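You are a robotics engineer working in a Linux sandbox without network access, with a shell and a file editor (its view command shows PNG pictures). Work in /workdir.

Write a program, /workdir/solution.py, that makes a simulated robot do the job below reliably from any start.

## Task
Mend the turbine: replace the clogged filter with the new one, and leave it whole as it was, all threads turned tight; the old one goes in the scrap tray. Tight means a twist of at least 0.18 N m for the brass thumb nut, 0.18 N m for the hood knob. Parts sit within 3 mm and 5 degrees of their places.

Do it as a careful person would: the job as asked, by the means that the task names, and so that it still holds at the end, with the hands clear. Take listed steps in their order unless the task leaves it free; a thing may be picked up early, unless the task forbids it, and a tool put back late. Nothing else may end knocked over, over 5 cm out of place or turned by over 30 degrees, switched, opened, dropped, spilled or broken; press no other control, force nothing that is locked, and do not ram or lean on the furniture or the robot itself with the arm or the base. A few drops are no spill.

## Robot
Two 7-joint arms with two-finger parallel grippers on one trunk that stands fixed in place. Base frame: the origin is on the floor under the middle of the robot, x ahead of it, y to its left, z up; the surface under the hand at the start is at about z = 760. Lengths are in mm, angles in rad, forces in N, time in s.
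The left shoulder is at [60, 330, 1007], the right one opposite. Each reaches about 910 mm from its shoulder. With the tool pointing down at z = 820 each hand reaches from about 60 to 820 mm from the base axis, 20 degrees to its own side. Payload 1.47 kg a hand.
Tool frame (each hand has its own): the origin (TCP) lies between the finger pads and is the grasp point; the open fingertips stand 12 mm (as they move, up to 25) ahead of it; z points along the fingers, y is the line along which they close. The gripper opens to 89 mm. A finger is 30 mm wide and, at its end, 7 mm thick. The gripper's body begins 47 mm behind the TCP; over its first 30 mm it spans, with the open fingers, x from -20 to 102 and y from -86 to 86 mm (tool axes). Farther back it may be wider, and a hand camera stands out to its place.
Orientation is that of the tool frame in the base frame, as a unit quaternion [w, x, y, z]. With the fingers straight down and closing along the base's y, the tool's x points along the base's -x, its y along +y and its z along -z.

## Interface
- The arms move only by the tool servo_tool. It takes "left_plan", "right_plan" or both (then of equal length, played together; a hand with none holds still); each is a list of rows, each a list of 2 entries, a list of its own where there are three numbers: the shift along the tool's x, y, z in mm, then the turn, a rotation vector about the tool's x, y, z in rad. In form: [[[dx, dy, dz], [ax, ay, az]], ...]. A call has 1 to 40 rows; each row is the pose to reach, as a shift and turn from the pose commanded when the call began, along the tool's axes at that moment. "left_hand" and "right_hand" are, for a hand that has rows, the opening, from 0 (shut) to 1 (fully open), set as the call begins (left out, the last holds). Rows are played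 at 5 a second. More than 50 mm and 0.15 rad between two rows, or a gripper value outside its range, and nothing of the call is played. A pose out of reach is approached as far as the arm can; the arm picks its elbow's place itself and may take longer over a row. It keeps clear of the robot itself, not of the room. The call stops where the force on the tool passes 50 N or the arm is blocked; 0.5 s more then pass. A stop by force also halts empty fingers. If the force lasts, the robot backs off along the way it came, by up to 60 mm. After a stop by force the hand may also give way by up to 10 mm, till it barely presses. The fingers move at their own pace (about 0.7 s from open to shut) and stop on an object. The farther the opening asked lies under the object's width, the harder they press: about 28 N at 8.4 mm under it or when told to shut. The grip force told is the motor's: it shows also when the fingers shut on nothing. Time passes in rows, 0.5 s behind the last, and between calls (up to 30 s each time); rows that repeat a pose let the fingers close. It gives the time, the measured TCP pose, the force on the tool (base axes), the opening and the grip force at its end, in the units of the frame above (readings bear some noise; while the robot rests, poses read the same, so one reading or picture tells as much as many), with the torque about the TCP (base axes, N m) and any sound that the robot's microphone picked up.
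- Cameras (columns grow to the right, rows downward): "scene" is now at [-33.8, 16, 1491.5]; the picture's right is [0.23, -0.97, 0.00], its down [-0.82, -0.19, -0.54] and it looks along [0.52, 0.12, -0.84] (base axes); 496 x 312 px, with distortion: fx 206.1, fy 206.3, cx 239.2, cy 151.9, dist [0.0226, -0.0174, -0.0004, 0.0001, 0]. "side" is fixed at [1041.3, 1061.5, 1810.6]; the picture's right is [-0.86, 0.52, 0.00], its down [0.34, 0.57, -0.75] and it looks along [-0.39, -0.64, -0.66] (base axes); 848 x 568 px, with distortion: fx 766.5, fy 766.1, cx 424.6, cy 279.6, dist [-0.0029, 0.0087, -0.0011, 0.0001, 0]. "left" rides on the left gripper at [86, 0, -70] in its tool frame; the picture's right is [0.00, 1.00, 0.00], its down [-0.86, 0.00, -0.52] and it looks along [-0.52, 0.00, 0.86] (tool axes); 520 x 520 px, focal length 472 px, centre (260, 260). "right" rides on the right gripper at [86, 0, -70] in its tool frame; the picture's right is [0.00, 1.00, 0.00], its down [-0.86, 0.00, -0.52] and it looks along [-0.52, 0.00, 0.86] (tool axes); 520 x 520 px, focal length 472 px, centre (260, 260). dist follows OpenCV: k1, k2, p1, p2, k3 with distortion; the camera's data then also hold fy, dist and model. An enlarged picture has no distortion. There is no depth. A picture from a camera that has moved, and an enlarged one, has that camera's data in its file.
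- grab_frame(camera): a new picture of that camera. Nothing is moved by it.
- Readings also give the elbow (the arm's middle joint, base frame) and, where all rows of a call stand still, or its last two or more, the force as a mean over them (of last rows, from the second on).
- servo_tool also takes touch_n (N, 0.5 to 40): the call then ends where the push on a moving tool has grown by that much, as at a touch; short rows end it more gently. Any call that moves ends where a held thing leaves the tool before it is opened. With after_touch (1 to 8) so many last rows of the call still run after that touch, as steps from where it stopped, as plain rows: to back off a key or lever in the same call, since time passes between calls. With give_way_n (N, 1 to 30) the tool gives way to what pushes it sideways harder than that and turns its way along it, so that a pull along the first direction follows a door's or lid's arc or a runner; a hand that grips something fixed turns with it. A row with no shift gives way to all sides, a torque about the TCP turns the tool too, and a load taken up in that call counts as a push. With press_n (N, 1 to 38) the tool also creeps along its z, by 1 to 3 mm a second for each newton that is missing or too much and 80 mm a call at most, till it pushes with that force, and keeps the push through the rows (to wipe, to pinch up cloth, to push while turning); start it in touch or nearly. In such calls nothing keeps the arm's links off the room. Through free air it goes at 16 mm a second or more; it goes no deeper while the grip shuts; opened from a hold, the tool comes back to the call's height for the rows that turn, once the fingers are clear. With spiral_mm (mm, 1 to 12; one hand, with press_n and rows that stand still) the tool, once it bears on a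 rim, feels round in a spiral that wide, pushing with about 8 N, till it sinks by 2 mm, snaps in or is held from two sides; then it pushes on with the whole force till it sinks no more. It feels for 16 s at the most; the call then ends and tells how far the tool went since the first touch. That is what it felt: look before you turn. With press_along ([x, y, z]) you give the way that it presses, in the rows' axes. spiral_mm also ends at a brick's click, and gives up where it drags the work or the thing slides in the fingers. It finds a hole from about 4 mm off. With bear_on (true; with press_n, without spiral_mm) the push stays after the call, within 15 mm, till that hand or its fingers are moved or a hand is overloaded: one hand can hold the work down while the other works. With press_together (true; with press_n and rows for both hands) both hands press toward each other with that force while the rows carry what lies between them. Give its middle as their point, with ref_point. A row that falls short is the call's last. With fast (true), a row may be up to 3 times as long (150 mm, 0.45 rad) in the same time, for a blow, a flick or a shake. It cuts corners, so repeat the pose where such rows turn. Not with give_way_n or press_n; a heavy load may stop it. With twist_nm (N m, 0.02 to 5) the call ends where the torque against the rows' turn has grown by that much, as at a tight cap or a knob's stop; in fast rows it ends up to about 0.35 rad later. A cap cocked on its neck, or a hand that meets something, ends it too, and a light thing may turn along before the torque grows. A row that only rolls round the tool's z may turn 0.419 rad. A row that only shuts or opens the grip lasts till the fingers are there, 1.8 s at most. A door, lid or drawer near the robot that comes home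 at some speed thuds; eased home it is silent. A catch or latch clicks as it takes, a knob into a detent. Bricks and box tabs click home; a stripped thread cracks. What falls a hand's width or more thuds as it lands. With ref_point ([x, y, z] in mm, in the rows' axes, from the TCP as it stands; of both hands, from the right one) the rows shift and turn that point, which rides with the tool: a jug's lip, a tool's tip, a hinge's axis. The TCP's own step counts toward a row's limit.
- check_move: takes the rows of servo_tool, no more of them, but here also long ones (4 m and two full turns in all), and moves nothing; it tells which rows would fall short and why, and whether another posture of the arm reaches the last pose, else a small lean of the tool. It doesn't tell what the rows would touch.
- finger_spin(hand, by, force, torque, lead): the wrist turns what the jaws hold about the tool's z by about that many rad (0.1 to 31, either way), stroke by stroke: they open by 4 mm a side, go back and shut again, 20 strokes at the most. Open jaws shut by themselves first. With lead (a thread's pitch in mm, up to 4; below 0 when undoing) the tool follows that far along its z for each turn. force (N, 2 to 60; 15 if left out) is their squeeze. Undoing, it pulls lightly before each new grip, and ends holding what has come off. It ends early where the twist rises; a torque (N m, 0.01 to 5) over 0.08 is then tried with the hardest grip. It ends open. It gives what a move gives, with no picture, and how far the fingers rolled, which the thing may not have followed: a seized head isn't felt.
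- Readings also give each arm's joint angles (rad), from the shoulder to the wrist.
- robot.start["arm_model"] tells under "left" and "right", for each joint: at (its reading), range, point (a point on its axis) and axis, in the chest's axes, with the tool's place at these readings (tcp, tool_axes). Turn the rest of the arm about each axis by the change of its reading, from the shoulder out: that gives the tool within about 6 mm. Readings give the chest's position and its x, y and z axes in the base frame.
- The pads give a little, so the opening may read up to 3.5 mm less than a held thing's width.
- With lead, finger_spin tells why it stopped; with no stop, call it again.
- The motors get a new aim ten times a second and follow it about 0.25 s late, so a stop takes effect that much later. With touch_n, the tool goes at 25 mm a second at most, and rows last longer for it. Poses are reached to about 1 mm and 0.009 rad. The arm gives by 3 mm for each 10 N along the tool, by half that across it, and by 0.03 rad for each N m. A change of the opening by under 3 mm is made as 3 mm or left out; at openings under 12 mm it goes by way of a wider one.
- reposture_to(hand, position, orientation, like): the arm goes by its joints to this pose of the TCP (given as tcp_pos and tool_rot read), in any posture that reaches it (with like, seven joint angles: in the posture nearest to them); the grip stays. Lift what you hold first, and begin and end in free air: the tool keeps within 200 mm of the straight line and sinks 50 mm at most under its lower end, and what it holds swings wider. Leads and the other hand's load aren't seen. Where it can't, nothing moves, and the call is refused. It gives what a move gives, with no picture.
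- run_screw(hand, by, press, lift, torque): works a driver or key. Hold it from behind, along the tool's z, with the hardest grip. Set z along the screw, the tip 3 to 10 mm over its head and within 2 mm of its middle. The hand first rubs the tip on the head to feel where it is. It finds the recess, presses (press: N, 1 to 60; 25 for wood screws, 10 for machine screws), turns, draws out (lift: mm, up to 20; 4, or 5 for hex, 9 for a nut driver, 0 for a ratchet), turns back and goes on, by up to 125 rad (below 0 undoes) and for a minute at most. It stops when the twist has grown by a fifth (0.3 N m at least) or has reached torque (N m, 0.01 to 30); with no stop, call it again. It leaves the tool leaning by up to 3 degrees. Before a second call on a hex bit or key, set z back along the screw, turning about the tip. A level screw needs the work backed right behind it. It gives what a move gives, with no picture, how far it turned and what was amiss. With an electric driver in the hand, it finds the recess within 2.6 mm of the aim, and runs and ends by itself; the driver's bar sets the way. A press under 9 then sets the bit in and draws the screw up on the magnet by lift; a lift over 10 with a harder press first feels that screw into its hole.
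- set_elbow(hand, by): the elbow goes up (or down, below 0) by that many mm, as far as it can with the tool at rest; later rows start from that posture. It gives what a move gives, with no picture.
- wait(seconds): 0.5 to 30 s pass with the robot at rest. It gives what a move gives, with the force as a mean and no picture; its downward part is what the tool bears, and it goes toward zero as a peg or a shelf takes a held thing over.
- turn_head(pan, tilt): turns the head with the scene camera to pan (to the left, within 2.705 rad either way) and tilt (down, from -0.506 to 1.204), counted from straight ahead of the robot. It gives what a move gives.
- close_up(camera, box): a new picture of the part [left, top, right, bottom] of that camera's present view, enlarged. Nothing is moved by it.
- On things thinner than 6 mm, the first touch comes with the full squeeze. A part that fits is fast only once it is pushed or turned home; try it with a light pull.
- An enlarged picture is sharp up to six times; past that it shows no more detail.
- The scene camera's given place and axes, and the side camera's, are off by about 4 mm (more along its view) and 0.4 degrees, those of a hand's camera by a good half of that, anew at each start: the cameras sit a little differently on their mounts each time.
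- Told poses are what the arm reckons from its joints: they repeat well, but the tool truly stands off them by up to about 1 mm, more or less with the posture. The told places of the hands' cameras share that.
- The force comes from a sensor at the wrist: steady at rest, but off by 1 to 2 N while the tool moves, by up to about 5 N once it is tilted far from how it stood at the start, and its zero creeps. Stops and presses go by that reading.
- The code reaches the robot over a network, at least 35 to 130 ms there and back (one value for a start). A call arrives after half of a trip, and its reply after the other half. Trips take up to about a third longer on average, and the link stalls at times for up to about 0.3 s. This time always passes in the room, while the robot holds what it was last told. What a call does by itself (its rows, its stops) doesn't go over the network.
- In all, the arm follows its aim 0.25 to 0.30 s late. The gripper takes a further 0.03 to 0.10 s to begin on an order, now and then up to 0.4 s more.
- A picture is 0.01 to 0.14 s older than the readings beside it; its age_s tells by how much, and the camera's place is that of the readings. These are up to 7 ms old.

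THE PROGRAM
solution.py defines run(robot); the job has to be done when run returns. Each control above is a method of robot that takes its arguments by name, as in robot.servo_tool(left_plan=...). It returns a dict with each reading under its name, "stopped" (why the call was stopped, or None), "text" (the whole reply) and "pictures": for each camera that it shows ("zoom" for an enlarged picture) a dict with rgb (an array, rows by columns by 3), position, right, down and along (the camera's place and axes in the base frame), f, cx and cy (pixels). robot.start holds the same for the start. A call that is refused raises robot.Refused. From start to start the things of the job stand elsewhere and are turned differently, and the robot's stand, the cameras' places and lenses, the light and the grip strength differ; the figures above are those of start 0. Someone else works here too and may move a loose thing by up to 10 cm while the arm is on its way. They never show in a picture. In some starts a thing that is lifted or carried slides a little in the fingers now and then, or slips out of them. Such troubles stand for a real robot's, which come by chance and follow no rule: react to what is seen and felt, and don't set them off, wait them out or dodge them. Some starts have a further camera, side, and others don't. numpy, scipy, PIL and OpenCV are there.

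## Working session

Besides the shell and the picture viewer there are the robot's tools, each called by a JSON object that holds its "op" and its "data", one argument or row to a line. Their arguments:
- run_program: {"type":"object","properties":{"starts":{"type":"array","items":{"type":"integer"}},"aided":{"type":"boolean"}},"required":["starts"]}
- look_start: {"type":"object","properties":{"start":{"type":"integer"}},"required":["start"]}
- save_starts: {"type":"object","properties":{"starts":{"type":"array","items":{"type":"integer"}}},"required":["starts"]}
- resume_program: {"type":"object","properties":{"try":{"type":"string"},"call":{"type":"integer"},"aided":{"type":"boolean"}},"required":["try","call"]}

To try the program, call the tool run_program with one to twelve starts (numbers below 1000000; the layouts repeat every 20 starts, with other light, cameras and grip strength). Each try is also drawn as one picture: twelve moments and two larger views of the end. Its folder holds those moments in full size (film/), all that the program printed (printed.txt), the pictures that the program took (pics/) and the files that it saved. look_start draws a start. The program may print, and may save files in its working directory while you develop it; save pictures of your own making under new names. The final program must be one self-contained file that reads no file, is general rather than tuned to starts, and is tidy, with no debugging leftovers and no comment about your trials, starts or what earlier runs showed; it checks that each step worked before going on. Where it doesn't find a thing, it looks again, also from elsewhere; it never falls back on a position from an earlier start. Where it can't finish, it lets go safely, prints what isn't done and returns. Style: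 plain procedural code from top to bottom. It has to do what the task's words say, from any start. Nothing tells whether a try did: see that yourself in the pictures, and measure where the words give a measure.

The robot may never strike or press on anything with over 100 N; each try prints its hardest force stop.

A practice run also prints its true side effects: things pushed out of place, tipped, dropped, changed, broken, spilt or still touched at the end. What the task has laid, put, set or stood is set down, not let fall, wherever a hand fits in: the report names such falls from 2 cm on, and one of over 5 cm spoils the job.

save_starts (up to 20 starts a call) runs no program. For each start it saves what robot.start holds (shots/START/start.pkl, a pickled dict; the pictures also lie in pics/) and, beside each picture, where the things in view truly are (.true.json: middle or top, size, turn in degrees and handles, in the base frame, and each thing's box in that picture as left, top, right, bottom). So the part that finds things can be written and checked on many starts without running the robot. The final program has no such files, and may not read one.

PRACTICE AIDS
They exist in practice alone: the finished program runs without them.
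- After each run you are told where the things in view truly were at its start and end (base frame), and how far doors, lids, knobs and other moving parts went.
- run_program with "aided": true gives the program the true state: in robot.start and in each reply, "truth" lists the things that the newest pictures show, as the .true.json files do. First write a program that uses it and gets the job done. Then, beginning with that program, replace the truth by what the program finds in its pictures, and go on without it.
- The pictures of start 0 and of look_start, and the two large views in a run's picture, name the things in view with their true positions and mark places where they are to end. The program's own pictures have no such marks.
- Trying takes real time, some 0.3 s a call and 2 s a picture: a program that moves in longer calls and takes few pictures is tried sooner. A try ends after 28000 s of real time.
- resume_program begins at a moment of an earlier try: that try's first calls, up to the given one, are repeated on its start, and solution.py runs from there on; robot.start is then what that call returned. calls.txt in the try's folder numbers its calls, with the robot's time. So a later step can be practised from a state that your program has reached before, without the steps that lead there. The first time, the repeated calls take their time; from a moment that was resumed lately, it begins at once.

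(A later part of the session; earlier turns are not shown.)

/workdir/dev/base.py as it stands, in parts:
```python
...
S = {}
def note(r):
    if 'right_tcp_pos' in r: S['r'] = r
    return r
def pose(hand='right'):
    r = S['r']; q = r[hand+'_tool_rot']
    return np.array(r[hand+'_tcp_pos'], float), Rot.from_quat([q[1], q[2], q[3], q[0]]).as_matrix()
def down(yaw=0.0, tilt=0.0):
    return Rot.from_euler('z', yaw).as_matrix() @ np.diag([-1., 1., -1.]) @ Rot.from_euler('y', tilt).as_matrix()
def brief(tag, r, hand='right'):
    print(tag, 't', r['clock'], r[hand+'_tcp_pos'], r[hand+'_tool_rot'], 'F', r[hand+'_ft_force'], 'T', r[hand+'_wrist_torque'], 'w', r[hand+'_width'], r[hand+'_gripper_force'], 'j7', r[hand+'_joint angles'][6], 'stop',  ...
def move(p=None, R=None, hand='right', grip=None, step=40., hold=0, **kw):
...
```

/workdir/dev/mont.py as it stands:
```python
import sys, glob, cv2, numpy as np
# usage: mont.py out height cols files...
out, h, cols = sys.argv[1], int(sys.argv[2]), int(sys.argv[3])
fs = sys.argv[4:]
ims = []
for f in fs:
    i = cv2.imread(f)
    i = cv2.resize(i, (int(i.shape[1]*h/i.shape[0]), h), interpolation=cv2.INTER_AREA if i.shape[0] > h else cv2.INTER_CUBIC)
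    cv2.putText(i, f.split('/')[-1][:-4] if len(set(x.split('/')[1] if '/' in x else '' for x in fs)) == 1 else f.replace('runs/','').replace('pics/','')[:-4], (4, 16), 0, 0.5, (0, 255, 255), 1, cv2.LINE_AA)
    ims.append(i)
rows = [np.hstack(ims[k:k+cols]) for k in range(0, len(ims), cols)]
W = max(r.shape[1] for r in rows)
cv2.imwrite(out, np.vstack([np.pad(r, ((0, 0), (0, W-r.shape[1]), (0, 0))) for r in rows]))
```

{"op": "resume_program", "data": {
  "try": "runs/004_start0",
  "call": 14,
  "aided": true
}}

```text
start 0: the program ran to its end; ended at 219 s after 29 calls; force stops 0; side effects: none; picture: runs/005_start0/film.png
truly, at the start (base frame, mm): new filter middle [409.0, 217.0, 782.0], turned 162.0 degrees; filter hood middle [425.0, 70.0, 884.0], turned -90.0 degrees; hood knob middle [425.0, 70.0, 942.0], turned -90.0 degrees; scrap tray top [440.0, -120.0, 764.0], turned -90.0 degrees; rack pole middle [584.0, 268.0, 874.0], turned -152.0 degrees; spray turbine leaflet middle [419.0, 480.0, 893.0], turned -90.0 degrees; rack pole middle [598.0, 92.0, 874.0], turned 161.0 degrees; spray turbine middle [425.0, 77.0, 851.0], turned -90.0 degrees; scrap tray middle [440.0, -120.0, 772.0], turned -90.0 degrees
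truly, at the end (base frame, mm): new filter middle [409.0, 217.0, 782.0], turned 162.0 degrees; filter plate middle [425.0, 70.0, 891.0], turned -90.0 degrees; filter hood middle [431.0, -259.0, 809.0], turned -90.0 degrees; brass thumb nut middle [425.0, 70.0, 906.0], turned -90.0 degrees; hood knob middle [338.0, -99.0, 768.0], turned -91.0 degrees; clogged filter middle [425.0, 70.0, 861.0], turned -90.0 degrees; scrap tray top [440.0, -120.0, 764.0], turned -90.0 degrees; spray turbine middle [425.0, 77.0, 851.0], turned -90.0 degrees; rack pole middle [598.0, 92.0, 874.0], turned 161.0 degrees; rack pole middle [584.0, 268.0, 874.0], turned -152.0 degrees; scrap tray middle [440.0, -120.0, 772.0], turned -90.0 degrees; spray turbine leaflet middle [419.0, 480.0, 893.0], turned -90.0 degrees
entre': [409.0, 217.0, 782.0], 'size': [56.0, 56.0, 45.0], 'yaw': 162.0, 'tilt': 0, 'foot_top_z': [760.0, 805.0]}
   T {'name': 'filter plate', 'centre': [425.0, 70.0, 891.0], 'size': [56.0, 56.0, 14.0], 'yaw': -90.0, 'tilt': 0, 'foot_top_z': [884.0, 898.0]}
   T {'name': 'filter hood', 'centre': [431.0, -259.0, 809.0], 'size': [76.0, 76.0, 99.0], 'yaw': -90.0, 'tilt': 0, 'foot_top_z': [760.0, 859.0]}
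   T {'name': 'brass thumb nut', 'centre': [425.0, 70.0, 906.0], 'size': [28.0, 27.0, 13.0], 'yaw': -90.0, 'tilt': 0, 'foot_top_z': [899.0, 912.0]}
   T {'name': 'hood knob', 'centre': [338.0, -99.0, 768.0], 'size': [30.0, 29.0, 17.0], 'yaw': -91.0, 'tilt': 0, 'foot_top_z': [760.0, 777.0]}
   T {'name': 'clogged filter', 'centre': [425.0, 70.0, 861.0], 'size': [56.0, 56.0, 45.0], 'yaw': -90.0, 'tilt': 0, 'foot_top_z': [839.0, 884.0]}
   T {'name': 'scrap tray', 'top': [440.0, -120.0, 764.0], 'size': [92.0, 102.0], 'yaw': -90.0}
   T {'name': 'spray turbine', 'centre': [425.0, 77.0, 851.0], 'size': [174.0, 120.0, 182.0], 'yaw': -90.0, 'tilt': 0, 'foot_top_z': [760.0, 942.0]}
   T {'name': 'scrap tray', 'centre': [440.0, -120.0, 772.0], 'size': [100.0, 110.0, 25.0], 'yaw': -90.0, 'tilt': 0, 'foot_top_z': [760.0, 785.0]}
   T {'name': 'new filter', 'centre': [409.0, 217.0, 782.0], 'size': [56.0, 56.0, 45.0], 'yaw': 162.0, 'tilt': 0, 'foot_top_z': [760.0, 805.0]}
   T {'name': 'filter plate', 'centre': [425.0, 70.0, 891.0], 'size': [56.0, 56.0, 14.0], 'yaw': -90.0, 'tilt': 0, 'foot_top_z': [884.0, 898.0]}
   T {'name': 'filter hood', 'centre': [431.0, -259.0, 809.0], 'size': [76.0, 76.0, 99.0], 'yaw': -90.0, 'tilt': 0, 'foot_top_z': [760.0, 859.0]}
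   T {'name': 'brass thumb nut', 'centre': [425.0, 70.0, 906.0], 'size': [28.0, 27.0, 13.0], 'yaw': -90.0, 'tilt': 0, 'foot_top_z': [899.0, 912.0]}
   T {'name': 'hood knob', 'centre': [338.0, -99.0, 768.0], 'size': [30.0, 29.0, 17.0], 'yaw': -91.0, 'tilt': 0, 'foot_top_z': [760.0, 777.0]}
   T {'name': 'clogged filter', 'centre': [425.0, 70.0, 861.0], 'size': [56.0, 56.0, 45.0], 'yaw': -90.0, 'tilt': 0, 'foot_top_z': [839.0, 884.0]}
   T {'name': 'scrap tray', 'top': [440.0, -120.0, 764.0], 'size': [92.0, 102.0], 'yaw': -90.0}
   T {'name': 'spray turbine', 'centre': [425.0, 77.0, 851.0], 'size': [174.0, 120.0, 182.0], 'yaw': -90.0, 'tilt': 0, 'foot_top_z': [760.0, 942.0]}
   T {'name': 'scrap tray', 'centre': [440.0, -120.0, 772.0], 'size': [100.0, 110.0, 25.0], 'yaw': -90.0, 'tilt': 0, 'foot_top_z': [760.0, 785.0]}
```

```bash
cd /workdir; d=$(ls -d runs/* | tail -1); grep -v "tray\|turbine\|new filter" $d/printed.txt; python3 dev/mont.py v1.png 440 3 $(ls $d/pics/*.png | grep -v "000_\|_side\|_scene")
```

```text
move->[ 427.    69.2 1013.3] t 190.3 [426.2, 69.5, 1013.4] [0.001, -0.255, 0.967, -0.002] F [0.0, -0.1, -0.5] T [-0.01, -0.02, 0.0] w 30.0 28.0 j7 -2.697 stop None {} []
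move->[ 340. -100. 1010.] t 192.0 [341.0, -99.5, 1010.1] [0.001, -0.003, 1.0, 0.0] F [0.1, 0.3, 0.1] T [-0.03, 0.0, 0.0] w 30.0 27.5 j7 -2.665 stop None {} []
move->[ 340. -100.  800.] t 193.8 [339.2, -100.8, 800.6] [0.0, 0.002, 1.0, 0.0] F [0.4, -0.5, 0.2] T [0.08, 0.05, -0.01] w 30.0 28.2 j7 -2.489 stop None {} []
move->[ 340. -100.  775.] t 195.4 [339.9, -100.1, 787.5] [0.0, 0.003, 1.0, 0.0] F [0.1, -0.1, 0.2] T [0.0, -0.02, 0.0] w 30.0 28.2 j7 -2.436 stop stopped in row 5 (right hand): the force on the tool changed by as much as was asked; the commanded pose now lies on the row's line, as far along as the tool got {} []
move->[ 339.9 -100.1  787.5] t 196.8 [339.9, -100.1, 787.5] [0.0, 0.002, 1.0, 0.0] F [0.0, 0.0, -0.1] T [-0.01, 0.0, 0.0] w 49.9 0.0 j7 -2.435 stop None {} []
move->[ 340. -100.  860.] t 197.8 [340.6, -100.6, 860.4] [0.001, 0.002, 1.0, 0.001] F [0.2, 0.0, 0.2] T [-0.01, 0.02, 0.0] w 49.9 0.0 j7 -2.608 stop None {} []
   T {'name': 'filter hood', 'centre': [425.0, 70.0, 884.0], 'size': [76.0, 76.0, 99.0], 'yaw': -90.0, 'tilt': 0, 'foot_top_z': [835.0, 934.0]}
   T {'name': 'hood knob', 'centre': [338.0, -99.0, 768.0], 'size': [30.0, 29.0, 17.0], 'yaw': -91.0, 'tilt': 0, 'foot_top_z': [760.0, 777.0]}
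move->[ 340. -100. 1010.] t 199.3 [339.6, -99.5, 1009.2] [0.001, -0.003, 1.0, -0.002] F [0.2, -0.3, 0.0] T [0.03, 0.02, 0.0] w 49.9 0.0 j7 -2.667 stop None {} []
move->[ 425.   70. 1010.] t 201.1 [424.9, 71.0, 1009.5] [-0.002, 0.002, 1.0, -0.002] F [-0.2, -0.1, 0.1] T [0.01, -0.04, 0.0] w 60.0 0.1 j7 -2.168 stop None {} []
move->[425.  70. 945.] t 202.2 [425.3, 69.8, 946.1] [0.0, -0.003, 1.0, 0.0] F [0.0, -0.2, 0.3] T [0.03, 0.01, 0.0] w 60.0 0.0 j7 -2.152 stop None {} []
move->[425.3  69.8 946.1] t 204.0 [425.3, 69.4, 945.1] [-0.001, -0.003, 1.0, 0.004] F [0.1, -0.2, 0.1] T [0.04, 0.01, 0.0] w 40.0 27.1 j7 -2.159 stop None {} []
move->[ 425.   70. 1080.] t 206.5 [425.0, 70.7, 1080.2] [-0.001, 0.002, 1.0, -0.003] F [-0.1, -0.2, -0.8] T [0.02, -0.01, 0.0] w 40.0 27.9 j7 -2.171 stop None {} []
   T {'name': 'filter plate', 'centre': [425.0, 70.0, 891.0], 'size': [56.0, 56.0, 14.0], 'yaw': -90.0, 'tilt': 0, 'foot_top_z': [884.0, 898.0]}
   T {'name': 'filter hood', 'centre': [425.0, 71.0, 1020.0], 'size': [76.0, 76.0, 99.0], 'yaw': -91.0, 'tilt': 1, 'foot_top_z': [970.0, 1070.0]}
   T {'name': 'brass thumb nut', 'centre': [425.0, 70.0, 906.0], 'size': [28.0, 27.0, 13.0], 'yaw': -90.0, 'tilt': 0, 'foot_top_z': [899.0, 912.0]}
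   T {'name': 'hood knob', 'centre': [338.0, -99.0, 768.0], 'size': [30.0, 29.0, 17.0], 'yaw': -91.0, 'tilt': 0, 'foot_top_z': [760.0, 777.0]}
   T {'name': 'clogged filter', 'centre': [425.0, 70.0, 861.0], 'size': [56.0, 56.0, 45.0], 'yaw': -90.0, 'tilt': 0, 'foot_top_z': [839.0, 884.0]}
move->[ 430. -260. 1080.] t 209.1 [430.2, -260.1, 1079.8] [0.002, 0.001, 1.0, 0.0] F [0.0, 0.1, -0.6] T [0.01, 0.0, 0.0] w 40.0 28.0 j7 -3.053 stop None {} []
   T {'name': 'filter plate', 'centre': [425.0, 70.0, 891.0], 'size': [56.0, 56.0, 14.0], 'yaw': -90.0, 'tilt': 0, 'foot_top_z': [884.0, 898.0]}
   T {'name': 'filter hood', 'centre': [431.0, -260.0, 1019.0], 'size': [76.0, 76.0, 99.0], 'yaw': -91.0, 'tilt': 1, 'foot_top_z': [969.0, 1069.0]}
   T {'name': 'brass thumb nut', 'centre': [425.0, 70.0, 906.0], 'size': [28.0, 27.0, 13.0], 'yaw': -90.0, 'tilt': 0, 'foot_top_z': [899.0, 912.0]}
   T {'name': 'hood knob', 'centre': [338.0, -99.0, 768.0], 'size': [30.0, 29.0, 17.0], 'yaw': -91.0, 'tilt': 0, 'foot_top_z': [760.0, 777.0]}
   T {'name': 'clogged filter', 'centre': [425.0, 70.0, 861.0], 'size': [56.0, 56.0, 45.0], 'yaw': -90.0, 'tilt': 0, 'foot_top_z': [839.0, 884.0]}
   T {'name': 'filter plate', 'centre': [425.0, 70.0, 891.0], 'size': [56.0, 56.0, 14.0], 'yaw': -90.0, 'tilt': 0, 'foot_top_z': [884.0, 898.0]}
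   T {'name': 'filter hood', 'centre': [431.0, -260.0, 1019.0], 'size': [76.0, 76.0, 99.0], 'yaw': -91.0, 'tilt': 1, 'foot_top_z': [969.0, 1069.0]}
   T {'name': 'brass thumb nut', 'centre': [425.0, 70.0, 906.0], 'size': [28.0, 27.0, 13.0], 'yaw': -90.0, 'tilt': 0, 'foot_top_z': [899.0, 912.0]}
   T {'name': 'hood knob', 'centre': [338.0, -99.0, 768.0], 'size': [30.0, 29.0, 17.0], 'yaw': -91.0, 'tilt': 0, 'foot_top_z': [760.0, 777.0]}
   T {'name': 'clogged filter', 'centre': [425.0, 70.0, 861.0], 'size': [56.0, 56.0, 45.0], 'yaw': -90.0, 'tilt': 0, 'foot_top_z': [839.0, 884.0]}
move->[ 430. -260.  890.] t 210.8 [430.0, -258.9, 889.8] [0.0, -0.003, 1.0, -0.001] F [-0.1, 0.1, -0.7] T [-0.01, -0.02, 0.01] w 40.0 27.7 j7 -3.023 stop None {} []
move->[ 430. -260.  860.] t 212.6 [430.4, -259.9, 870.6] [-0.001, -0.002, 1.0, -0.001] F [0.1, -0.7, 0.4] T [0.05, 0.06, 0.01] w 40.0 28.0 j7 -3.012 stop stopped in row 6 (right hand): the force on the tool changed by as much as was asked; the commanded pose now lies on the row's line, as far along as the tool got {} []
move->[ 430.4 -259.9  870.6] t 213.9 [430.3, -259.9, 870.4] [-0.001, 0.003, 1.0, 0.002] F [0.3, -0.3, 0.3] T [0.05, 0.04, 0.0] w 60.4 0.0 j7 -3.012 stop None {} []
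move->[ 430. -260. 1020.] t 215.3 [429.3, -260.4, 1020.2] [-0.001, -0.003, 1.0, 0.001] F [0.1, -0.3, -0.3] T [0.05, 0.02, 0.0] w 60.4 0.1 j7 -3.044 stop None {} []
move->[ 425.   70. 1000.] t 218.5 [426.1, 69.2, 999.8] [0.001, -0.001, 1.0, -0.002] F [0.3, -0.2, 0.0] T [0.03, 0.04, 0.0] w 60.4 0.1 j7 -2.182 stop None {} []
   T {'name': 'filter plate', 'centre': [425.0, 70.0, 891.0], 'size': [56.0, 56.0, 14.0], 'yaw': -90.0, 'tilt': 0, 'foot_top_z': [884.0, 898.0]}
   T {'name': 'filter hood', 'centre': [431.0, -259.0, 809.0], 'size': [76.0, 76.0, 99.0], 'yaw': -90.0, 'tilt': 0, 'foot_top_z': [760.0, 859.0]}
   T {'name': 'brass thumb nut', 'centre': [425.0, 70.0, 906.0], 'size': [28.0, 27.0, 13.0], 'yaw': -90.0, 'tilt': 0, 'foot_top_z': [899.0, 912.0]}
   T {'name': 'hood knob', 'centre': [338.0, -99.0, 768.0], 'size': [30.0, 29.0, 17.0], 'yaw': -91.0, 'tilt': 0, 'foot_top_z': [760.0, 777.0]}
   T {'name': 'clogged filter', 'centre': [425.0, 70.0, 861.0], 'size': [56.0, 56.0, 45.0], 'yaw': -90.0, 'tilt': 0, 'foot_top_z': [839.0, 884.0]}
   T {'name': 'filter plate', 'centre': [425.0, 70.0, 891.0], 'size': [56.0, 56.0, 14.0], 'yaw': -90.0, 'tilt': 0, 'foot_top_z': [884.0, 898.0]}
   T {'name': 'filter hood', 'centre': [431.0, -259.0, 809.0], 'size': [76.0, 76.0, 99.0], 'yaw': -90.0, 'tilt': 0, 'foot_top_z': [760.0, 859.0]}
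   T {'name': 'brass thumb nut', 'centre': [425.0, 70.0, 906.0], 'size': [28.0, 27.0, 13.0], 'yaw': -90.0, 'tilt': 0, 'foot_top_z': [899.0, 912.0]}
   T {'name': 'hood knob', 'centre': [338.0, -99.0, 768.0], 'size': [30.0, 29.0, 17.0], 'yaw': -91.0, 'tilt': 0, 'foot_top_z': [760.0, 777.0]}
   T {'name': 'clogged filter', 'centre': [425.0, 70.0, 861.0], 'size': [56.0, 56.0, 45.0], 'yaw': -90.0, 'tilt': 0, 'foot_top_z': [839.0, 884.0]}
```

View /workdir/v1.png

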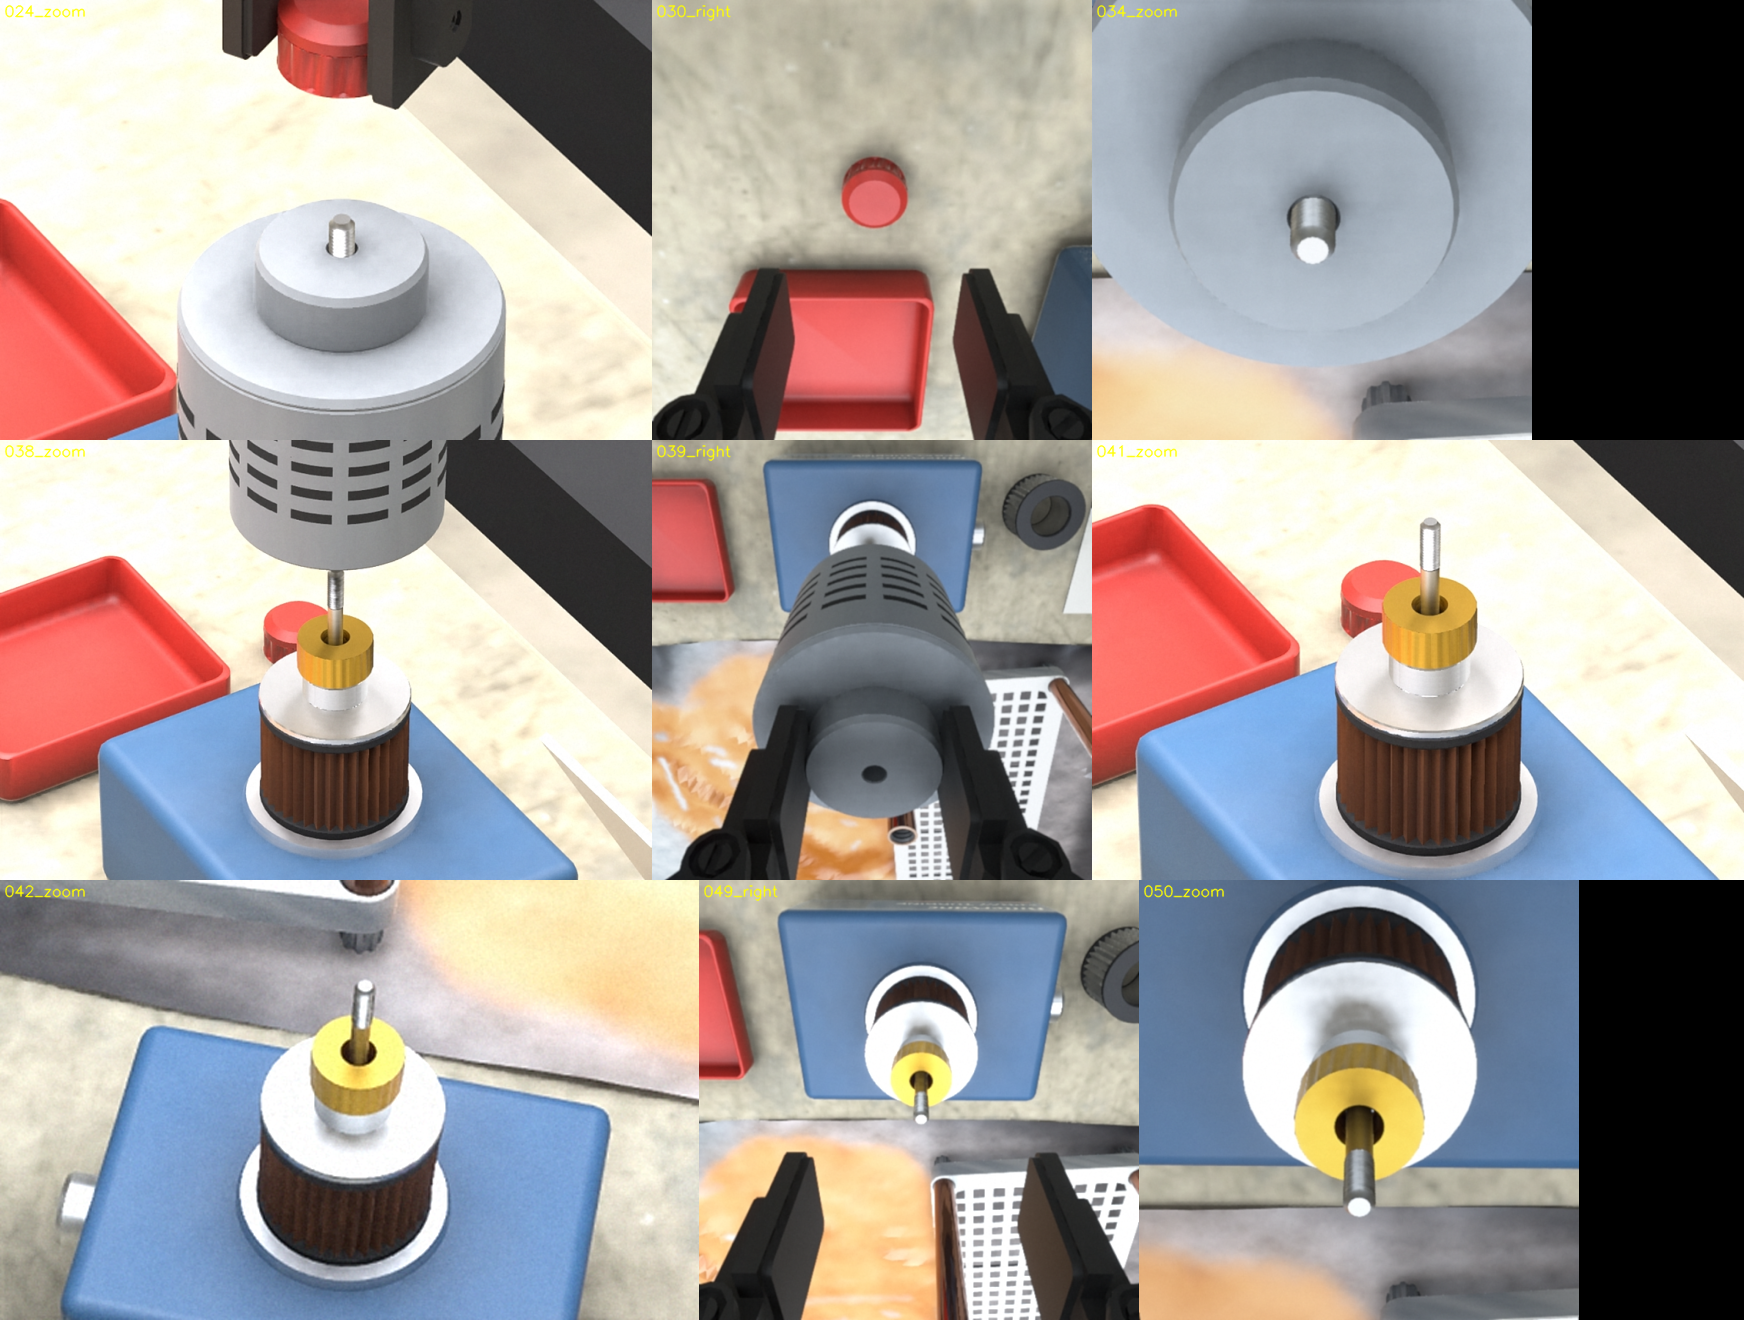

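```bash
cd /workdir; cat >> dev/base.py <<'EOF'
def zoom(P, size=80, cam='side'):
    robot = S['robot']
    if cam in ('right', 'left'):
        p, R = pose(cam)
        c = dict(position=p + R @ [86, 0, -70], right=R @ [0, 1, 0], down=R @ [-.857, 0, -.515], along=R @ [-.515, 0, .857], f=472, cx=260, cy=260)
    else:
        if cam not in S: S[cam] = robot.grab_frame(camera=cam)['pictures'][cam]
        c = S[cam]
    d = np.array(P, float) - c['position']; z = d @ c['along']
    u = c['cx'] + c['f']*(d @ c['right'])/z; v = c['cy'] + c['f']*(d @ c['down'])/z
    h = size/2*c['f']/z
    W, H = (520, 520) if cam in ('right', 'left') else c['rgb'].shape[1::-1]
    return robot.close_up(camera=cam, box=[int(max(0,u-h)), int(max(0,v-h)), int(min(W,u+h)), int(min(H,v+h))])
def roll(ang, dz=0., grip=None, per=0.41, pre=0, hold=0, **kw):
    n = int(np.ceil(abs(ang)/per))
    rows = [[[0,0,0],[0,0,0]]]*pre + [[[0, 0, dz*k/n], [0, 0, ang*k/n]] for k in range(1, n+1)]
    rows += [rows[-1]]*hold
    if grip is not None: kw['right_hand'] = grip/89.
    r = note(S['robot'].servo_tool(right_plan=rows, **kw)); brief('roll %.2f' % ang, r); return r
def tr(r, *names):
    for t in r.get('truth', []):
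        if any(n in t['name'] for n in names): print('   T', t['name'], t.get('centre', t.get('top')), t['yaw'], t.get('tilt'), t.get('foot_top_z'))
EOF
cat > dev/e1.py <<'EOF'
def run(robot):
    S['robot'] = robot; note(robot.start)
    r = note(robot.wait(seconds=0.5))
    k = np.array([425., 70., 0])
    move(k + [0, 0, 1000], down(0), grip=40)
    roll(3.0)
    move(k + [0, 0, 925], down(-3.0))
    move(grip=0)
    roll(-0.3, per=0.05, twist_nm=0.15)
    roll(-0.3, per=0.05, twist_nm=0.3)
    roll(-2.4, dz=-0.55)
    tr(zoom(k + [0,0,910], 80), 'nut', 'turbine')
    for i in range(16):
        roll(3.0, grip=38, pre=2)
        move(grip=0)
        roll(-3.0, dz=-0.7)
        r = note(robot.servo_tool(right_plan=[[[0,0,-1.5],[0,0,0]],[[0,0,-1.5],[0,0,0]]])); brief('pull', r); print(r['right_mean force'])
        if r['right_mean force'][2] > -1.2: break
        r = note(robot.servo_tool(right_plan=[[[0,0,1.5],[0,0,0]]]))
        if i % 4 == 3: tr(zoom(k + [0,0,910], 80), 'nut', 'turbine')
    tr(zoom(k + [0,0,910], 80), 'nut', 'turbine')
EOF
cat dev/base.py dev/e1.py > solution.py
```

```text
(no output)
```

{"op": "resume_program", "data": {
  "try": "runs/005_start0",
  "call": 41,
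  "aided": true
}}

```text
start 0: the program crashed; ended at 240 s after 14 calls; force stops 0; side effects: st nut is still touched; picture: runs/006_start0/film.png
truly, at the start (base frame, mm): new filter middle [409.0, 217.0, 782.0], turned 162.0 degrees; filter hood middle [425.0, 70.0, 884.0], turned -90.0 degrees; hood knob middle [425.0, 70.0, 942.0], turned -90.0 degrees; scrap tray top [440.0, -120.0, 764.0], turned -90.0 degrees; rack pole middle [584.0, 268.0, 874.0], turned -152.0 degrees; spray turbine leaflet middle [419.0, 480.0, 893.0], turned -90.0 degrees; rack pole middle [598.0, 92.0, 874.0], turned 161.0 degrees; spray turbine middle [425.0, 77.0, 851.0], turned -90.0 degrees; scrap tray middle [440.0, -120.0, 772.0], turned -90.0 degrees
truly, at the end (base frame, mm): new filter middle [409.0, 217.0, 782.0], turned 162.0 degrees; filter plate middle [425.0, 70.0, 891.0], turned -90.0 degrees; filter hood middle [431.0, -259.0, 809.0], turned -90.0 degrees; brass thumb nut middle [425.0, 70.0, 907.0], turned -123.0 degrees; hood knob middle [338.0, -99.0, 768.0], turned -91.0 degrees; clogged filter middle [425.0, 70.0, 861.0], turned -90.0 degrees; scrap tray top [440.0, -120.0, 764.0], turned -90.0 degrees; spray turbine middle [425.0, 77.0, 851.0], turned -90.0 degrees; rack pole middle [598.0, 92.0, 874.0], turned 161.0 degrees; scrap tray middle [440.0, -120.0, 772.0], turned -90.0 degrees; rack pole middle [584.0, 268.0, 874.0], turned -152.0 degrees; spray turbine leaflet middle [419.0, 480.0, 893.0], turned -90.0 degrees; front left rack shelf middle [831.0, 198.0, 778.0], turned 4.0 degrees
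7] [0.0, 0.001, 1.0, 0.001] F [0.2, -0.2, 0.1] T [0.04, 0.03, 0.0] w 40.4 0.0 j7 -2.175 stop None {} []
roll 3.00 t 223.9 [425.0, 71.3, 999.9] [-0.001, 0.998, 0.067, 0.001] F [0.4, -0.2, -0.2] T [0.04, 0.04, 0.0] w 40.4 0.1 j7 0.759 stop None {} []
move->[425.  70. 925.] t 224.9 [424.5, 70.2, 925.2] [0.001, 0.997, 0.073, -0.002] F [0.0, 0.0, 0.2] T [0.0, 0.0, -0.01] w 40.4 0.0 j7 0.764 stop None {} []
move->[424.5  70.2 925.2] t 225.9 [424.7, 68.7, 924.6] [0.003, 0.997, 0.073, -0.002] F [-0.3, -2.8, 1.2] T [-0.06, 0.06, 0.01] w 27.6 28.0 j7 0.764 stop None {} []
roll -0.30 t 227.6 [424.5, 68.4, 924.5] [0.001, 0.99, 0.144, -0.001] F [0.5, -1.4, 0.1] T [0.0, 0.05, 0.23] w 26.8 28.2 j7 0.625 stop stopped in row 4 (right hand): the torque grew by the amount asked; the commanded pose is now the measured one {} []
roll -0.30 t 230.2 [424.7, 68.0, 924.7] [0.001, 0.958, 0.286, -0.001] F [0.1, -0.4, 0.1] T [0.04, 0.02, -0.14] w 26.8 27.8 j7 0.342 stop None {} []
roll -2.40 t 232.0 [427.8, 68.7, 925.0] [0.003, 0.078, 0.997, 0.001] F [6.1, 1.6, -0.2] T [0.07, -0.19, -0.03] w 26.8 27.7 j7 -1.974 stop None {} []
   T brass thumb nut [425.0, 70.0, 906.0] 64.0 0 [900.0, 913.0]
   T spray turbine [425.0, 77.0, 851.0] -90.0 0 [760.0, 942.0]
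   T spray turbine leaflet [419.0, 480.0, 893.0] -90.0 0 [760.0, 1025.0]
roll 3.00 t 235.5 [424.5, 68.5, 925.4] [0.001, 1.0, -0.01, -0.001] F [-0.1, -0.2, 0.0] T [0.04, -0.02, -0.01] w 37.9 0.1 j7 0.92 stop None {} []
move->[424.5  68.5 925.4] t 236.5 [424.8, 69.0, 925.2] [0.001, 1.0, -0.011, -0.002] F [0.1, 1.7, 0.3] T [0.05, 0.0, -0.01] w 27.1 27.8 j7 0.92 stop None {} []
roll -3.00 t 238.7 [427.1, 68.7, 925.8] [0.003, 0.078, 0.997, 0.002] F [6.3, 1.9, 0.0] T [0.03, -0.19, -0.03] w 27.1 28.1 j7 -1.981 stop None {} []
pull t 239.7 [427.1, 68.7, 925.8] [0.002, 0.078, 0.997, 0.002] F [7.2, 3.9, -2.2] T [0.07, -0.19, -0.03] w 27.1 27.8 j7 -1.983 stop None {} []
Traceback (most recent call last):
  File "solution.py", line 69, in run
    r = note(robot.servo_tool(right_plan=[[[0,0,-1.5],[0,0,0]],[[0,0,-1.5],[0,0,0]]])); brief('pull', r); print(r['right_mean force'])
                                                                                                                ~^^^^^^^^^^^^^^^^^^^^
KeyError: 'right_mean force'
```

```bash
cd /workdir; d=$(ls -d runs/* | tail -1); tail -5 runs/005_start0/calls.txt; cut -c1-230 $d/printed.txt | head -60
```

```text
39 213.9 s servo_tool
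40 215.3 s servo_tool
41 218.5 s servo_tool
42 218.6 s grab_frame
43 218.7 s close_up
move->[ 425.   70. 1000.] t 221.7 [424.5, 71.3, 999.7] [0.0, 0.001, 1.0, 0.001] F [0.2, -0.2, 0.1] T [0.04, 0.03, 0.0] w 40.4 0.0 j7 -2.175 stop None {} []
roll 3.00 t 223.9 [425.0, 71.3, 999.9] [-0.001, 0.998, 0.067, 0.001] F [0.4, -0.2, -0.2] T [0.04, 0.04, 0.0] w 40.4 0.1 j7 0.759 stop None {} []
move->[425.  70. 925.] t 224.9 [424.5, 70.2, 925.2] [0.001, 0.997, 0.073, -0.002] F [0.0, 0.0, 0.2] T [0.0, 0.0, -0.01] w 40.4 0.0 j7 0.764 stop None {} []
move->[424.5  70.2 925.2] t 225.9 [424.7, 68.7, 924.6] [0.003, 0.997, 0.073, -0.002] F [-0.3, -2.8, 1.2] T [-0.06, 0.06, 0.01] w 27.6 28.0 j7 0.764 stop None {} []
roll -0.30 t 227.6 [424.5, 68.4, 924.5] [0.001, 0.99, 0.144, -0.001] F [0.5, -1.4, 0.1] T [0.0, 0.05, 0.23] w 26.8 28.2 j7 0.625 stop stopped in row 4 (right hand): the torque grew by the amount asked; the commanded pose is now th
roll -0.30 t 230.2 [424.7, 68.0, 924.7] [0.001, 0.958, 0.286, -0.001] F [0.1, -0.4, 0.1] T [0.04, 0.02, -0.14] w 26.8 27.8 j7 0.342 stop None {} []
roll -2.40 t 232.0 [427.8, 68.7, 925.0] [0.003, 0.078, 0.997, 0.001] F [6.1, 1.6, -0.2] T [0.07, -0.19, -0.03] w 26.8 27.7 j7 -1.974 stop None {} []
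   T brass thumb nut [425.0, 70.0, 906.0] 64.0 0 [900.0, 913.0]
   T spray turbine [425.0, 77.0, 851.0] -90.0 0 [760.0, 942.0]
   T spray turbine leaflet [419.0, 480.0, 893.0] -90.0 0 [760.0, 1025.0]
roll 3.00 t 235.5 [424.5, 68.5, 925.4] [0.001, 1.0, -0.01, -0.001] F [-0.1, -0.2, 0.0] T [0.04, -0.02, -0.01] w 37.9 0.1 j7 0.92 stop None {} []
move->[424.5  68.5 925.4] t 236.5 [424.8, 69.0, 925.2] [0.001, 1.0, -0.011, -0.002] F [0.1, 1.7, 0.3] T [0.05, 0.0, -0.01] w 27.1 27.8 j7 0.92 stop None {} []
roll -3.00 t 238.7 [427.1, 68.7, 925.8] [0.003, 0.078, 0.997, 0.002] F [6.3, 1.9, 0.0] T [0.03, -0.19, -0.03] w 27.1 28.1 j7 -1.981 stop None {} []
pull t 239.7 [427.1, 68.7, 925.8] [0.002, 0.078, 0.997, 0.002] F [7.2, 3.9, -2.2] T [0.07, -0.19, -0.03] w 27.1 27.8 j7 -1.983 stop None {} []
Traceback (most recent call last):
  File "solution.py", line 69, in run
    r = note(robot.servo_tool(right_plan=[[[0,0,-1.5],[0,0,0]],[[0,0,-1.5],[0,0,0]]])); brief('pull', r); print(r['right_mean force'])
                                                                                                                ~^^^^^^^^^^^^^^^^^^^^
KeyError: 'right_mean force'
```

```bash
cd /workdir; cat > dev/e2.py <<'EOF'
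import time
def go(p, R, step=40., hold=0, tag='', **kw):
    p0, R0 = S['cmd']
    p = np.array(p, float)
    d = R0.T @ (p - p0); a = Rot.from_matrix(R0.T @ R).as_rotvec()
    n = int(max(1, np.ceil(np.linalg.norm(d)/step), np.ceil(np.linalg.norm(a)/0.13)))
    rows = [[(d*k/n).tolist(), (a*k/n).tolist()] for k in range(1, n+1)]
    rows += [rows[-1]]*hold
    t0 = time.time()
    r = note(S['robot'].servo_tool(right_plan=rows, **kw))
    S['cmd'] = (p, R)
    pm, Rm = pose()
    print(tag, 'n', len(rows), 't', r['clock'], 'cmd', p, 'err', np.round(pm-p, 1), np.round(Rot.from_matrix(Rm @ R.T).as_rotvec()*1000), r.get('right_mean force'), 'real %.1f' % (time.time()-t0))
def run(robot):
    S['robot'] = robot; note(robot.start)
    S['cmd'] = pose()
    R = down(0)
    c = np.array([425., 0., 1080.])
    go(c, R)
    for i in range(3): go(c, R, tag='same')
    go(c, R, hold=3, tag='same')
    for i in range(4): go(c + [0.3*(i+1), 0, 0], R, tag='x.3')
    for i in range(4): go(c + [1.2, 0, -1*(i+1)], R, tag='z1')
    for i in range(4): go(c + [1.2, 0, -4-5*(i+1)], R, tag='z5')
    for i in range(3):
        go(c, R, hold=4, tag='back hold')
        go(c + [0, 0, -30], R, tag='down')
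    for i in range(3):
        go(c, R, step=3, tag='slow back')
        go(c + [0, 0, -30], R, step=3, tag='slow down')
    for i in range(6):
        p0, R0 = S['cmd']; pm, Rm = pose()
        go(p0 + (c - pm), Rot.from_matrix(R @ Rm.T).as_matrix() @ R0, tag='corr')
        print('    off', np.round(pose()[0]-c, 1), pose()[1][:, 2].round(3))
    t0 = time.time(); robot.grab_frame(camera='right'); print('pic', time.time()-t0)
    t0 = time.time(); robot.close_up(camera='right', box=[100,100,200,200]); print('zoom', time.time()-t0)
    t0 = time.time(); robot.wait(seconds=10); print('wait', time.time()-t0)
EOF
cat dev/base.py dev/e2.py > solution.py
```

```text
(no output)
```

{"op": "run_program", "data": {
  "starts": [0,21]
}}

```text
start 0: the program ran to its end; ended at 53 s after 38 calls; force stops 0; side effects: none; picture: runs/007_start0/film.png
truly, at the start (base frame, mm): new filter middle [409.0, 217.0, 782.0], turned 162.0 degrees; filter hood middle [425.0, 70.0, 884.0], turned -90.0 degrees; hood knob middle [425.0, 70.0, 942.0], turned -90.0 degrees; scrap tray top [440.0, -120.0, 764.0], turned -90.0 degrees; rack pole middle [584.0, 268.0, 874.0], turned -152.0 degrees; spray turbine leaflet middle [419.0, 480.0, 893.0], turned -90.0 degrees; rack pole middle [598.0, 92.0, 874.0], turned 161.0 degrees; spray turbine middle [425.0, 77.0, 851.0], turned -90.0 degrees; scrap tray middle [440.0, -120.0, 772.0], turned -90.0 degrees
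truly, at the end (base frame, mm): new filter middle [409.0, 217.0, 782.0], turned 162.0 degrees; filter hood middle [425.0, 70.0, 884.0], turned -90.0 degrees; hood knob middle [425.0, 70.0, 942.0], turned -90.0 degrees; scrap tray top [440.0, -120.0, 764.0], turned -90.0 degrees; rack pole middle [598.0, 92.0, 874.0], turned 161.0 degrees; spray turbine middle [425.0, 77.0, 851.0], turned -90.0 degrees; scrap tray middle [440.0, -120.0, 772.0], turned -90.0 degrees; rack pole middle [584.0, 268.0, 874.0], turned -152.0 degrees; spray turbine leaflet middle [419.0, 480.0, 893.0], turned -90.0 degrees
.5  0.  -0.1] [ 0.  0. -2.] None real 0.5
z5 n 1 t 12.3 cmd [ 426.2    0.  1071. ] err [-0.2  0.3 -0.3] [ 0.  0. -2.] None real 0.3
z5 n 1 t 13.1 cmd [ 426.2    0.  1066. ] err [-0.5  0.1  0. ] [ 0.  0. -2.] None real 0.3
z5 n 1 t 13.9 cmd [ 426.2    0.  1061. ] err [-0.3  0.3 -0.3] [ 0.  0. -2.] None real 0.3
z5 n 1 t 14.7 cmd [ 426.2    0.  1056. ] err [-0.1 -0.3  0.3] [ 0. -2. -4.] None real 0.3
back hold n 5 t 16.3 cmd [ 425.    0. 1080.] err [-0.1 -0.4 -0.4] [ 0.  0. -2.] [-0.2, -0.23, -0.01] real 0.5
down n 1 t 17.3 cmd [ 425.    0. 1050.] err [ 0.1 -0.2 -0.6] [ 0.  0. -2.] None real 0.6
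back hold n 5 t 18.9 cmd [ 425.    0. 1080.] err [ 0.1 -0.5  0.1] [ 0.  0. -2.] [-0.29, -0.23, 0.0] real 0.6
down n 1 t 19.7 cmd [ 425.    0. 1050.] err [ 0.2 -0.3  0.3] [ 0. -2. -2.] None real 0.4
back hold n 5 t 21.2 cmd [ 425.    0. 1080.] err [ 0.1 -0.5  0.2] [ 0.  0. -2.] [-0.2, -0.16, 0.24] real 0.7
down n 1 t 22.0 cmd [ 425.    0. 1050.] err [ 0.5 -0.2  0.4] [ 0. -2. -2.] None real 0.4
slow back n 10 t 24.6 cmd [ 425.    0. 1080.] err [-0.1 -0.4 -0.1] [ 0. -2. -2.] None real 1.2
slow down n 10 t 27.2 cmd [ 425.    0. 1050.] err [0. 0. 0.] [ 0.  0. -2.] None real 0.9
slow back n 10 t 29.8 cmd [ 425.    0. 1080.] err [-0.2 -0.5 -0.2] [ 0.  0. -2.] None real 1.2
slow down n 10 t 32.4 cmd [ 425.    0. 1050.] err [ 0.  -0.2  0.1] [ 0.  0. -2.] None real 0.9
slow back n 10 t 35.0 cmd [ 425.    0. 1080.] err [0.  0.1 0. ] [ 0. -2. -2.] None real 1.2
slow down n 10 t 37.6 cmd [ 425.    0. 1050.] err [-0.1  0.1 -0.1] [ 0.  0. -2.] None real 0.8
corr n 1 t 38.5 cmd [ 4.2510e+02 -1.0000e-01  1.0801e+03] err [-0.2 -0.2  0. ] [ 0. -2. -4.] None real 0.7
    off [-0.1 -0.3  0.1] [ 0.002 -0.    -1.   ]
corr n 1 t 39.3 cmd [4.252e+02 2.000e-01 1.080e+03] err [-0.3 -0.5  0.3] [-0. -2. -6.] None real 0.3
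    off [-0.1 -0.3  0.3] [ 0.  0. -1.]
corr n 1 t 40.1 cmd [4.2530e+02 5.0000e-01 1.0797e+03] err [-0.3 -0.7 -0.3] [ 0. -2.  2.] None real 0.3
    off [ 0.  -0.2 -0.6] [ 0.  0. -1.]
corr n 1 t 40.9 cmd [4.2530e+02 7.0000e-01 1.0803e+03] err [0.2 0.3 0. ] [-0. -2. -0.] None real 0.3
    off [0.5 1.  0.3] [ 0.  0. -1.]
corr n 1 t 41.7 cmd [ 4.248e+02 -3.000e-01  1.080e+03] err [0.1 0.3 0.4] [-0. -4. -2.] None real 0.3
    off [-0.1 -0.   0.4] [ 0.002 -0.    -1.   ]
corr n 1 t 42.5 cmd [ 4.2490e+02 -3.0000e-01  1.0796e+03] err [ 0.1  0.2 -0.3] [-0. -4. -4.] None real 0.3
    off [ 0.  -0.1 -0.7] [ 0.  0. -1.]
pic 0.6654694080352783
zoom 0.36443281173706055
wait 2.8217549324035645

start 21: the program ran to its end; ended at 53 s after 38 calls; force stops 0; side effects: none; picture: runs/007_start21/film.png
truly, at the start (base frame, mm): new filter middle [409.0, 151.0, 782.0], turned -35.0 degrees; filter hood middle [525.0, 70.0, 884.0], turned -90.0 degrees; hood knob middle [525.0, 70.0, 942.0], turned -90.0 degrees; scrap tray top [540.0, -120.0, 764.0], turned -90.0 degrees; scrap tray middle [540.0, -120.0, 772.0], turned -90.0 degrees; spray turbine middle [525.0, 77.0, 851.0], turned -90.0 degrees; spray turbine leaflet middle [478.0, 423.0, 893.0], turned -93.0 degrees
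truly, at the end (base frame, mm): new filter middle [409.0, 151.0, 782.0], turned -35.0 degrees; filter hood middle [525.0, 70.0, 884.0], turned -90.0 degrees; hood knob middle [525.0, 70.0, 942.0], turned -90.0 degrees; scrap tray top [540.0, -120.0, 764.0], turned -90.0 degrees; spray turbine middle [525.0, 77.0, 851.0], turned -90.0 degrees; scrap tray middle [540.0, -120.0, 772.0], turned -90.0 degrees; rack pole middle [698.0, 92.0, 874.0], turned 161.0 degrees; rack pole middle [684.0, 268.0, 874.0], turned -152.0 degrees; spray turbine leaflet middle [478.0, 423.0, 893.0], turned -93.0 degrees
6.2    0.  1076. ] err [-0.3 -0.4 -0.7] [0. 2. 0.] None real 0.5
z5 n 1 t 12.5 cmd [ 426.2    0.  1071. ] err [ 0.   0.1 -0.3] [0. 2. 0.] None real 0.3
z5 n 1 t 13.3 cmd [ 426.2    0.  1066. ] err [-0.1 -0.  -0.1] [0. 2. 0.] None real 0.3
z5 n 1 t 14.0 cmd [ 426.2    0.  1061. ] err [-0.1  0.  -0.6] [0. 2. 0.] None real 0.3
z5 n 1 t 14.8 cmd [ 426.2    0.  1056. ] err [0.  0.3 0.3] [0. 2. 0.] None real 0.3
back hold n 5 t 16.4 cmd [ 425.    0. 1080.] err [-0.1  0.2 -0.6] [0. 2. 0.] [-0.1, 0.0, 0.03] real 0.5
down n 1 t 17.2 cmd [ 425.    0. 1050.] err [ 0.4 -0.4  0.5] [ 0.  2. -2.] None real 0.5
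back hold n 5 t 18.8 cmd [ 425.    0. 1080.] err [ 0.2 -0.2 -0.1] [0. 2. 0.] [-0.02, -0.01, 0.07] real 0.6
down n 1 t 19.5 cmd [ 425.    0. 1050.] err [0.3 0.2 0.7] [0. 0. 0.] None real 0.3
back hold n 5 t 21.1 cmd [ 425.    0. 1080.] err [-0.4  0.2 -0.5] [0. 2. 0.] [-0.03, -0.03, 0.17] real 0.6
down n 1 t 21.9 cmd [ 425.    0. 1050.] err [-0.2 -0.   0.4] [ 0.  0. -2.] None real 0.3
slow back n 10 t 24.5 cmd [ 425.    0. 1080.] err [ 0.2 -0.3 -0.4] [0. 2. 0.] None real 1.4
slow down n 10 t 27.0 cmd [ 425.    0. 1050.] err [ 0.4 -0.2 -0.1] [0. 2. 0.] None real 0.9
slow back n 10 t 29.6 cmd [ 425.    0. 1080.] err [-0.3 -0.1 -0.5] [0. 2. 0.] None real 1.3
slow down n 10 t 32.2 cmd [ 425.    0. 1050.] err [ 0.1  0.1 -0.6] [0. 2. 0.] None real 0.8
slow back n 10 t 34.8 cmd [ 425.    0. 1080.] err [-0.4 -0.3 -0.6] [0. 2. 0.] None real 1.0
slow down n 10 t 37.4 cmd [ 425.    0. 1050.] err [ 0.2  0.1 -0.5] [0. 2. 0.] None real 0.8
corr n 1 t 38.1 cmd [ 4.2480e+02 -1.0000e-01  1.0805e+03] err [ 0.2  0.3 -0.8] [0. 4. 0.] None real 0.6
    off [ 0.   0.2 -0.3] [-0.002  0.    -1.   ]
corr n 1 t 38.9 cmd [ 4.2480e+02 -3.0000e-01  1.0808e+03] err [ 0.3  0.3 -0.1] [ 0. -4.  0.] None real 0.4
    off [ 0.1 -0.   0.7] [ 0.008  0.    -1.   ]
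corr n 1 t 39.7 cmd [ 4.2470e+02 -3.0000e-01  1.0801e+03] err [0.4 0.3 0.4] [ 0. -4.  0.] None real 0.3
    off [ 0.1 -0.   0.5] [ 0.  0. -1.]
corr n 1 t 40.5 cmd [ 4.2460e+02 -3.0000e-01  1.0796e+03] err [ 0.6  0.3 -0.2] [ 0. -4.  0.] None real 0.3
    off [ 0.2  0.  -0.6] [ 0.  0. -1.]
corr n 1 t 41.2 cmd [ 4.2440e+02 -3.0000e-01  1.0802e+03] err [-0.3  0.4  0.4] [ 0. -4.  0.] None real 0.3
    off [-0.9  0.1  0.6] [ 0.  0. -1.]
corr n 1 t 42.0 cmd [ 4.2530e+02 -4.0000e-01  1.0796e+03] err [-0.2  0.5 -0.1] [ 0. -4.  0.] None real 0.3
    off [ 0.1  0.1 -0.5] [ 0.  0. -1.]
pic 0.5079858303070068
zoom 0.5893800258636475
wait 2.8008551597595215
```

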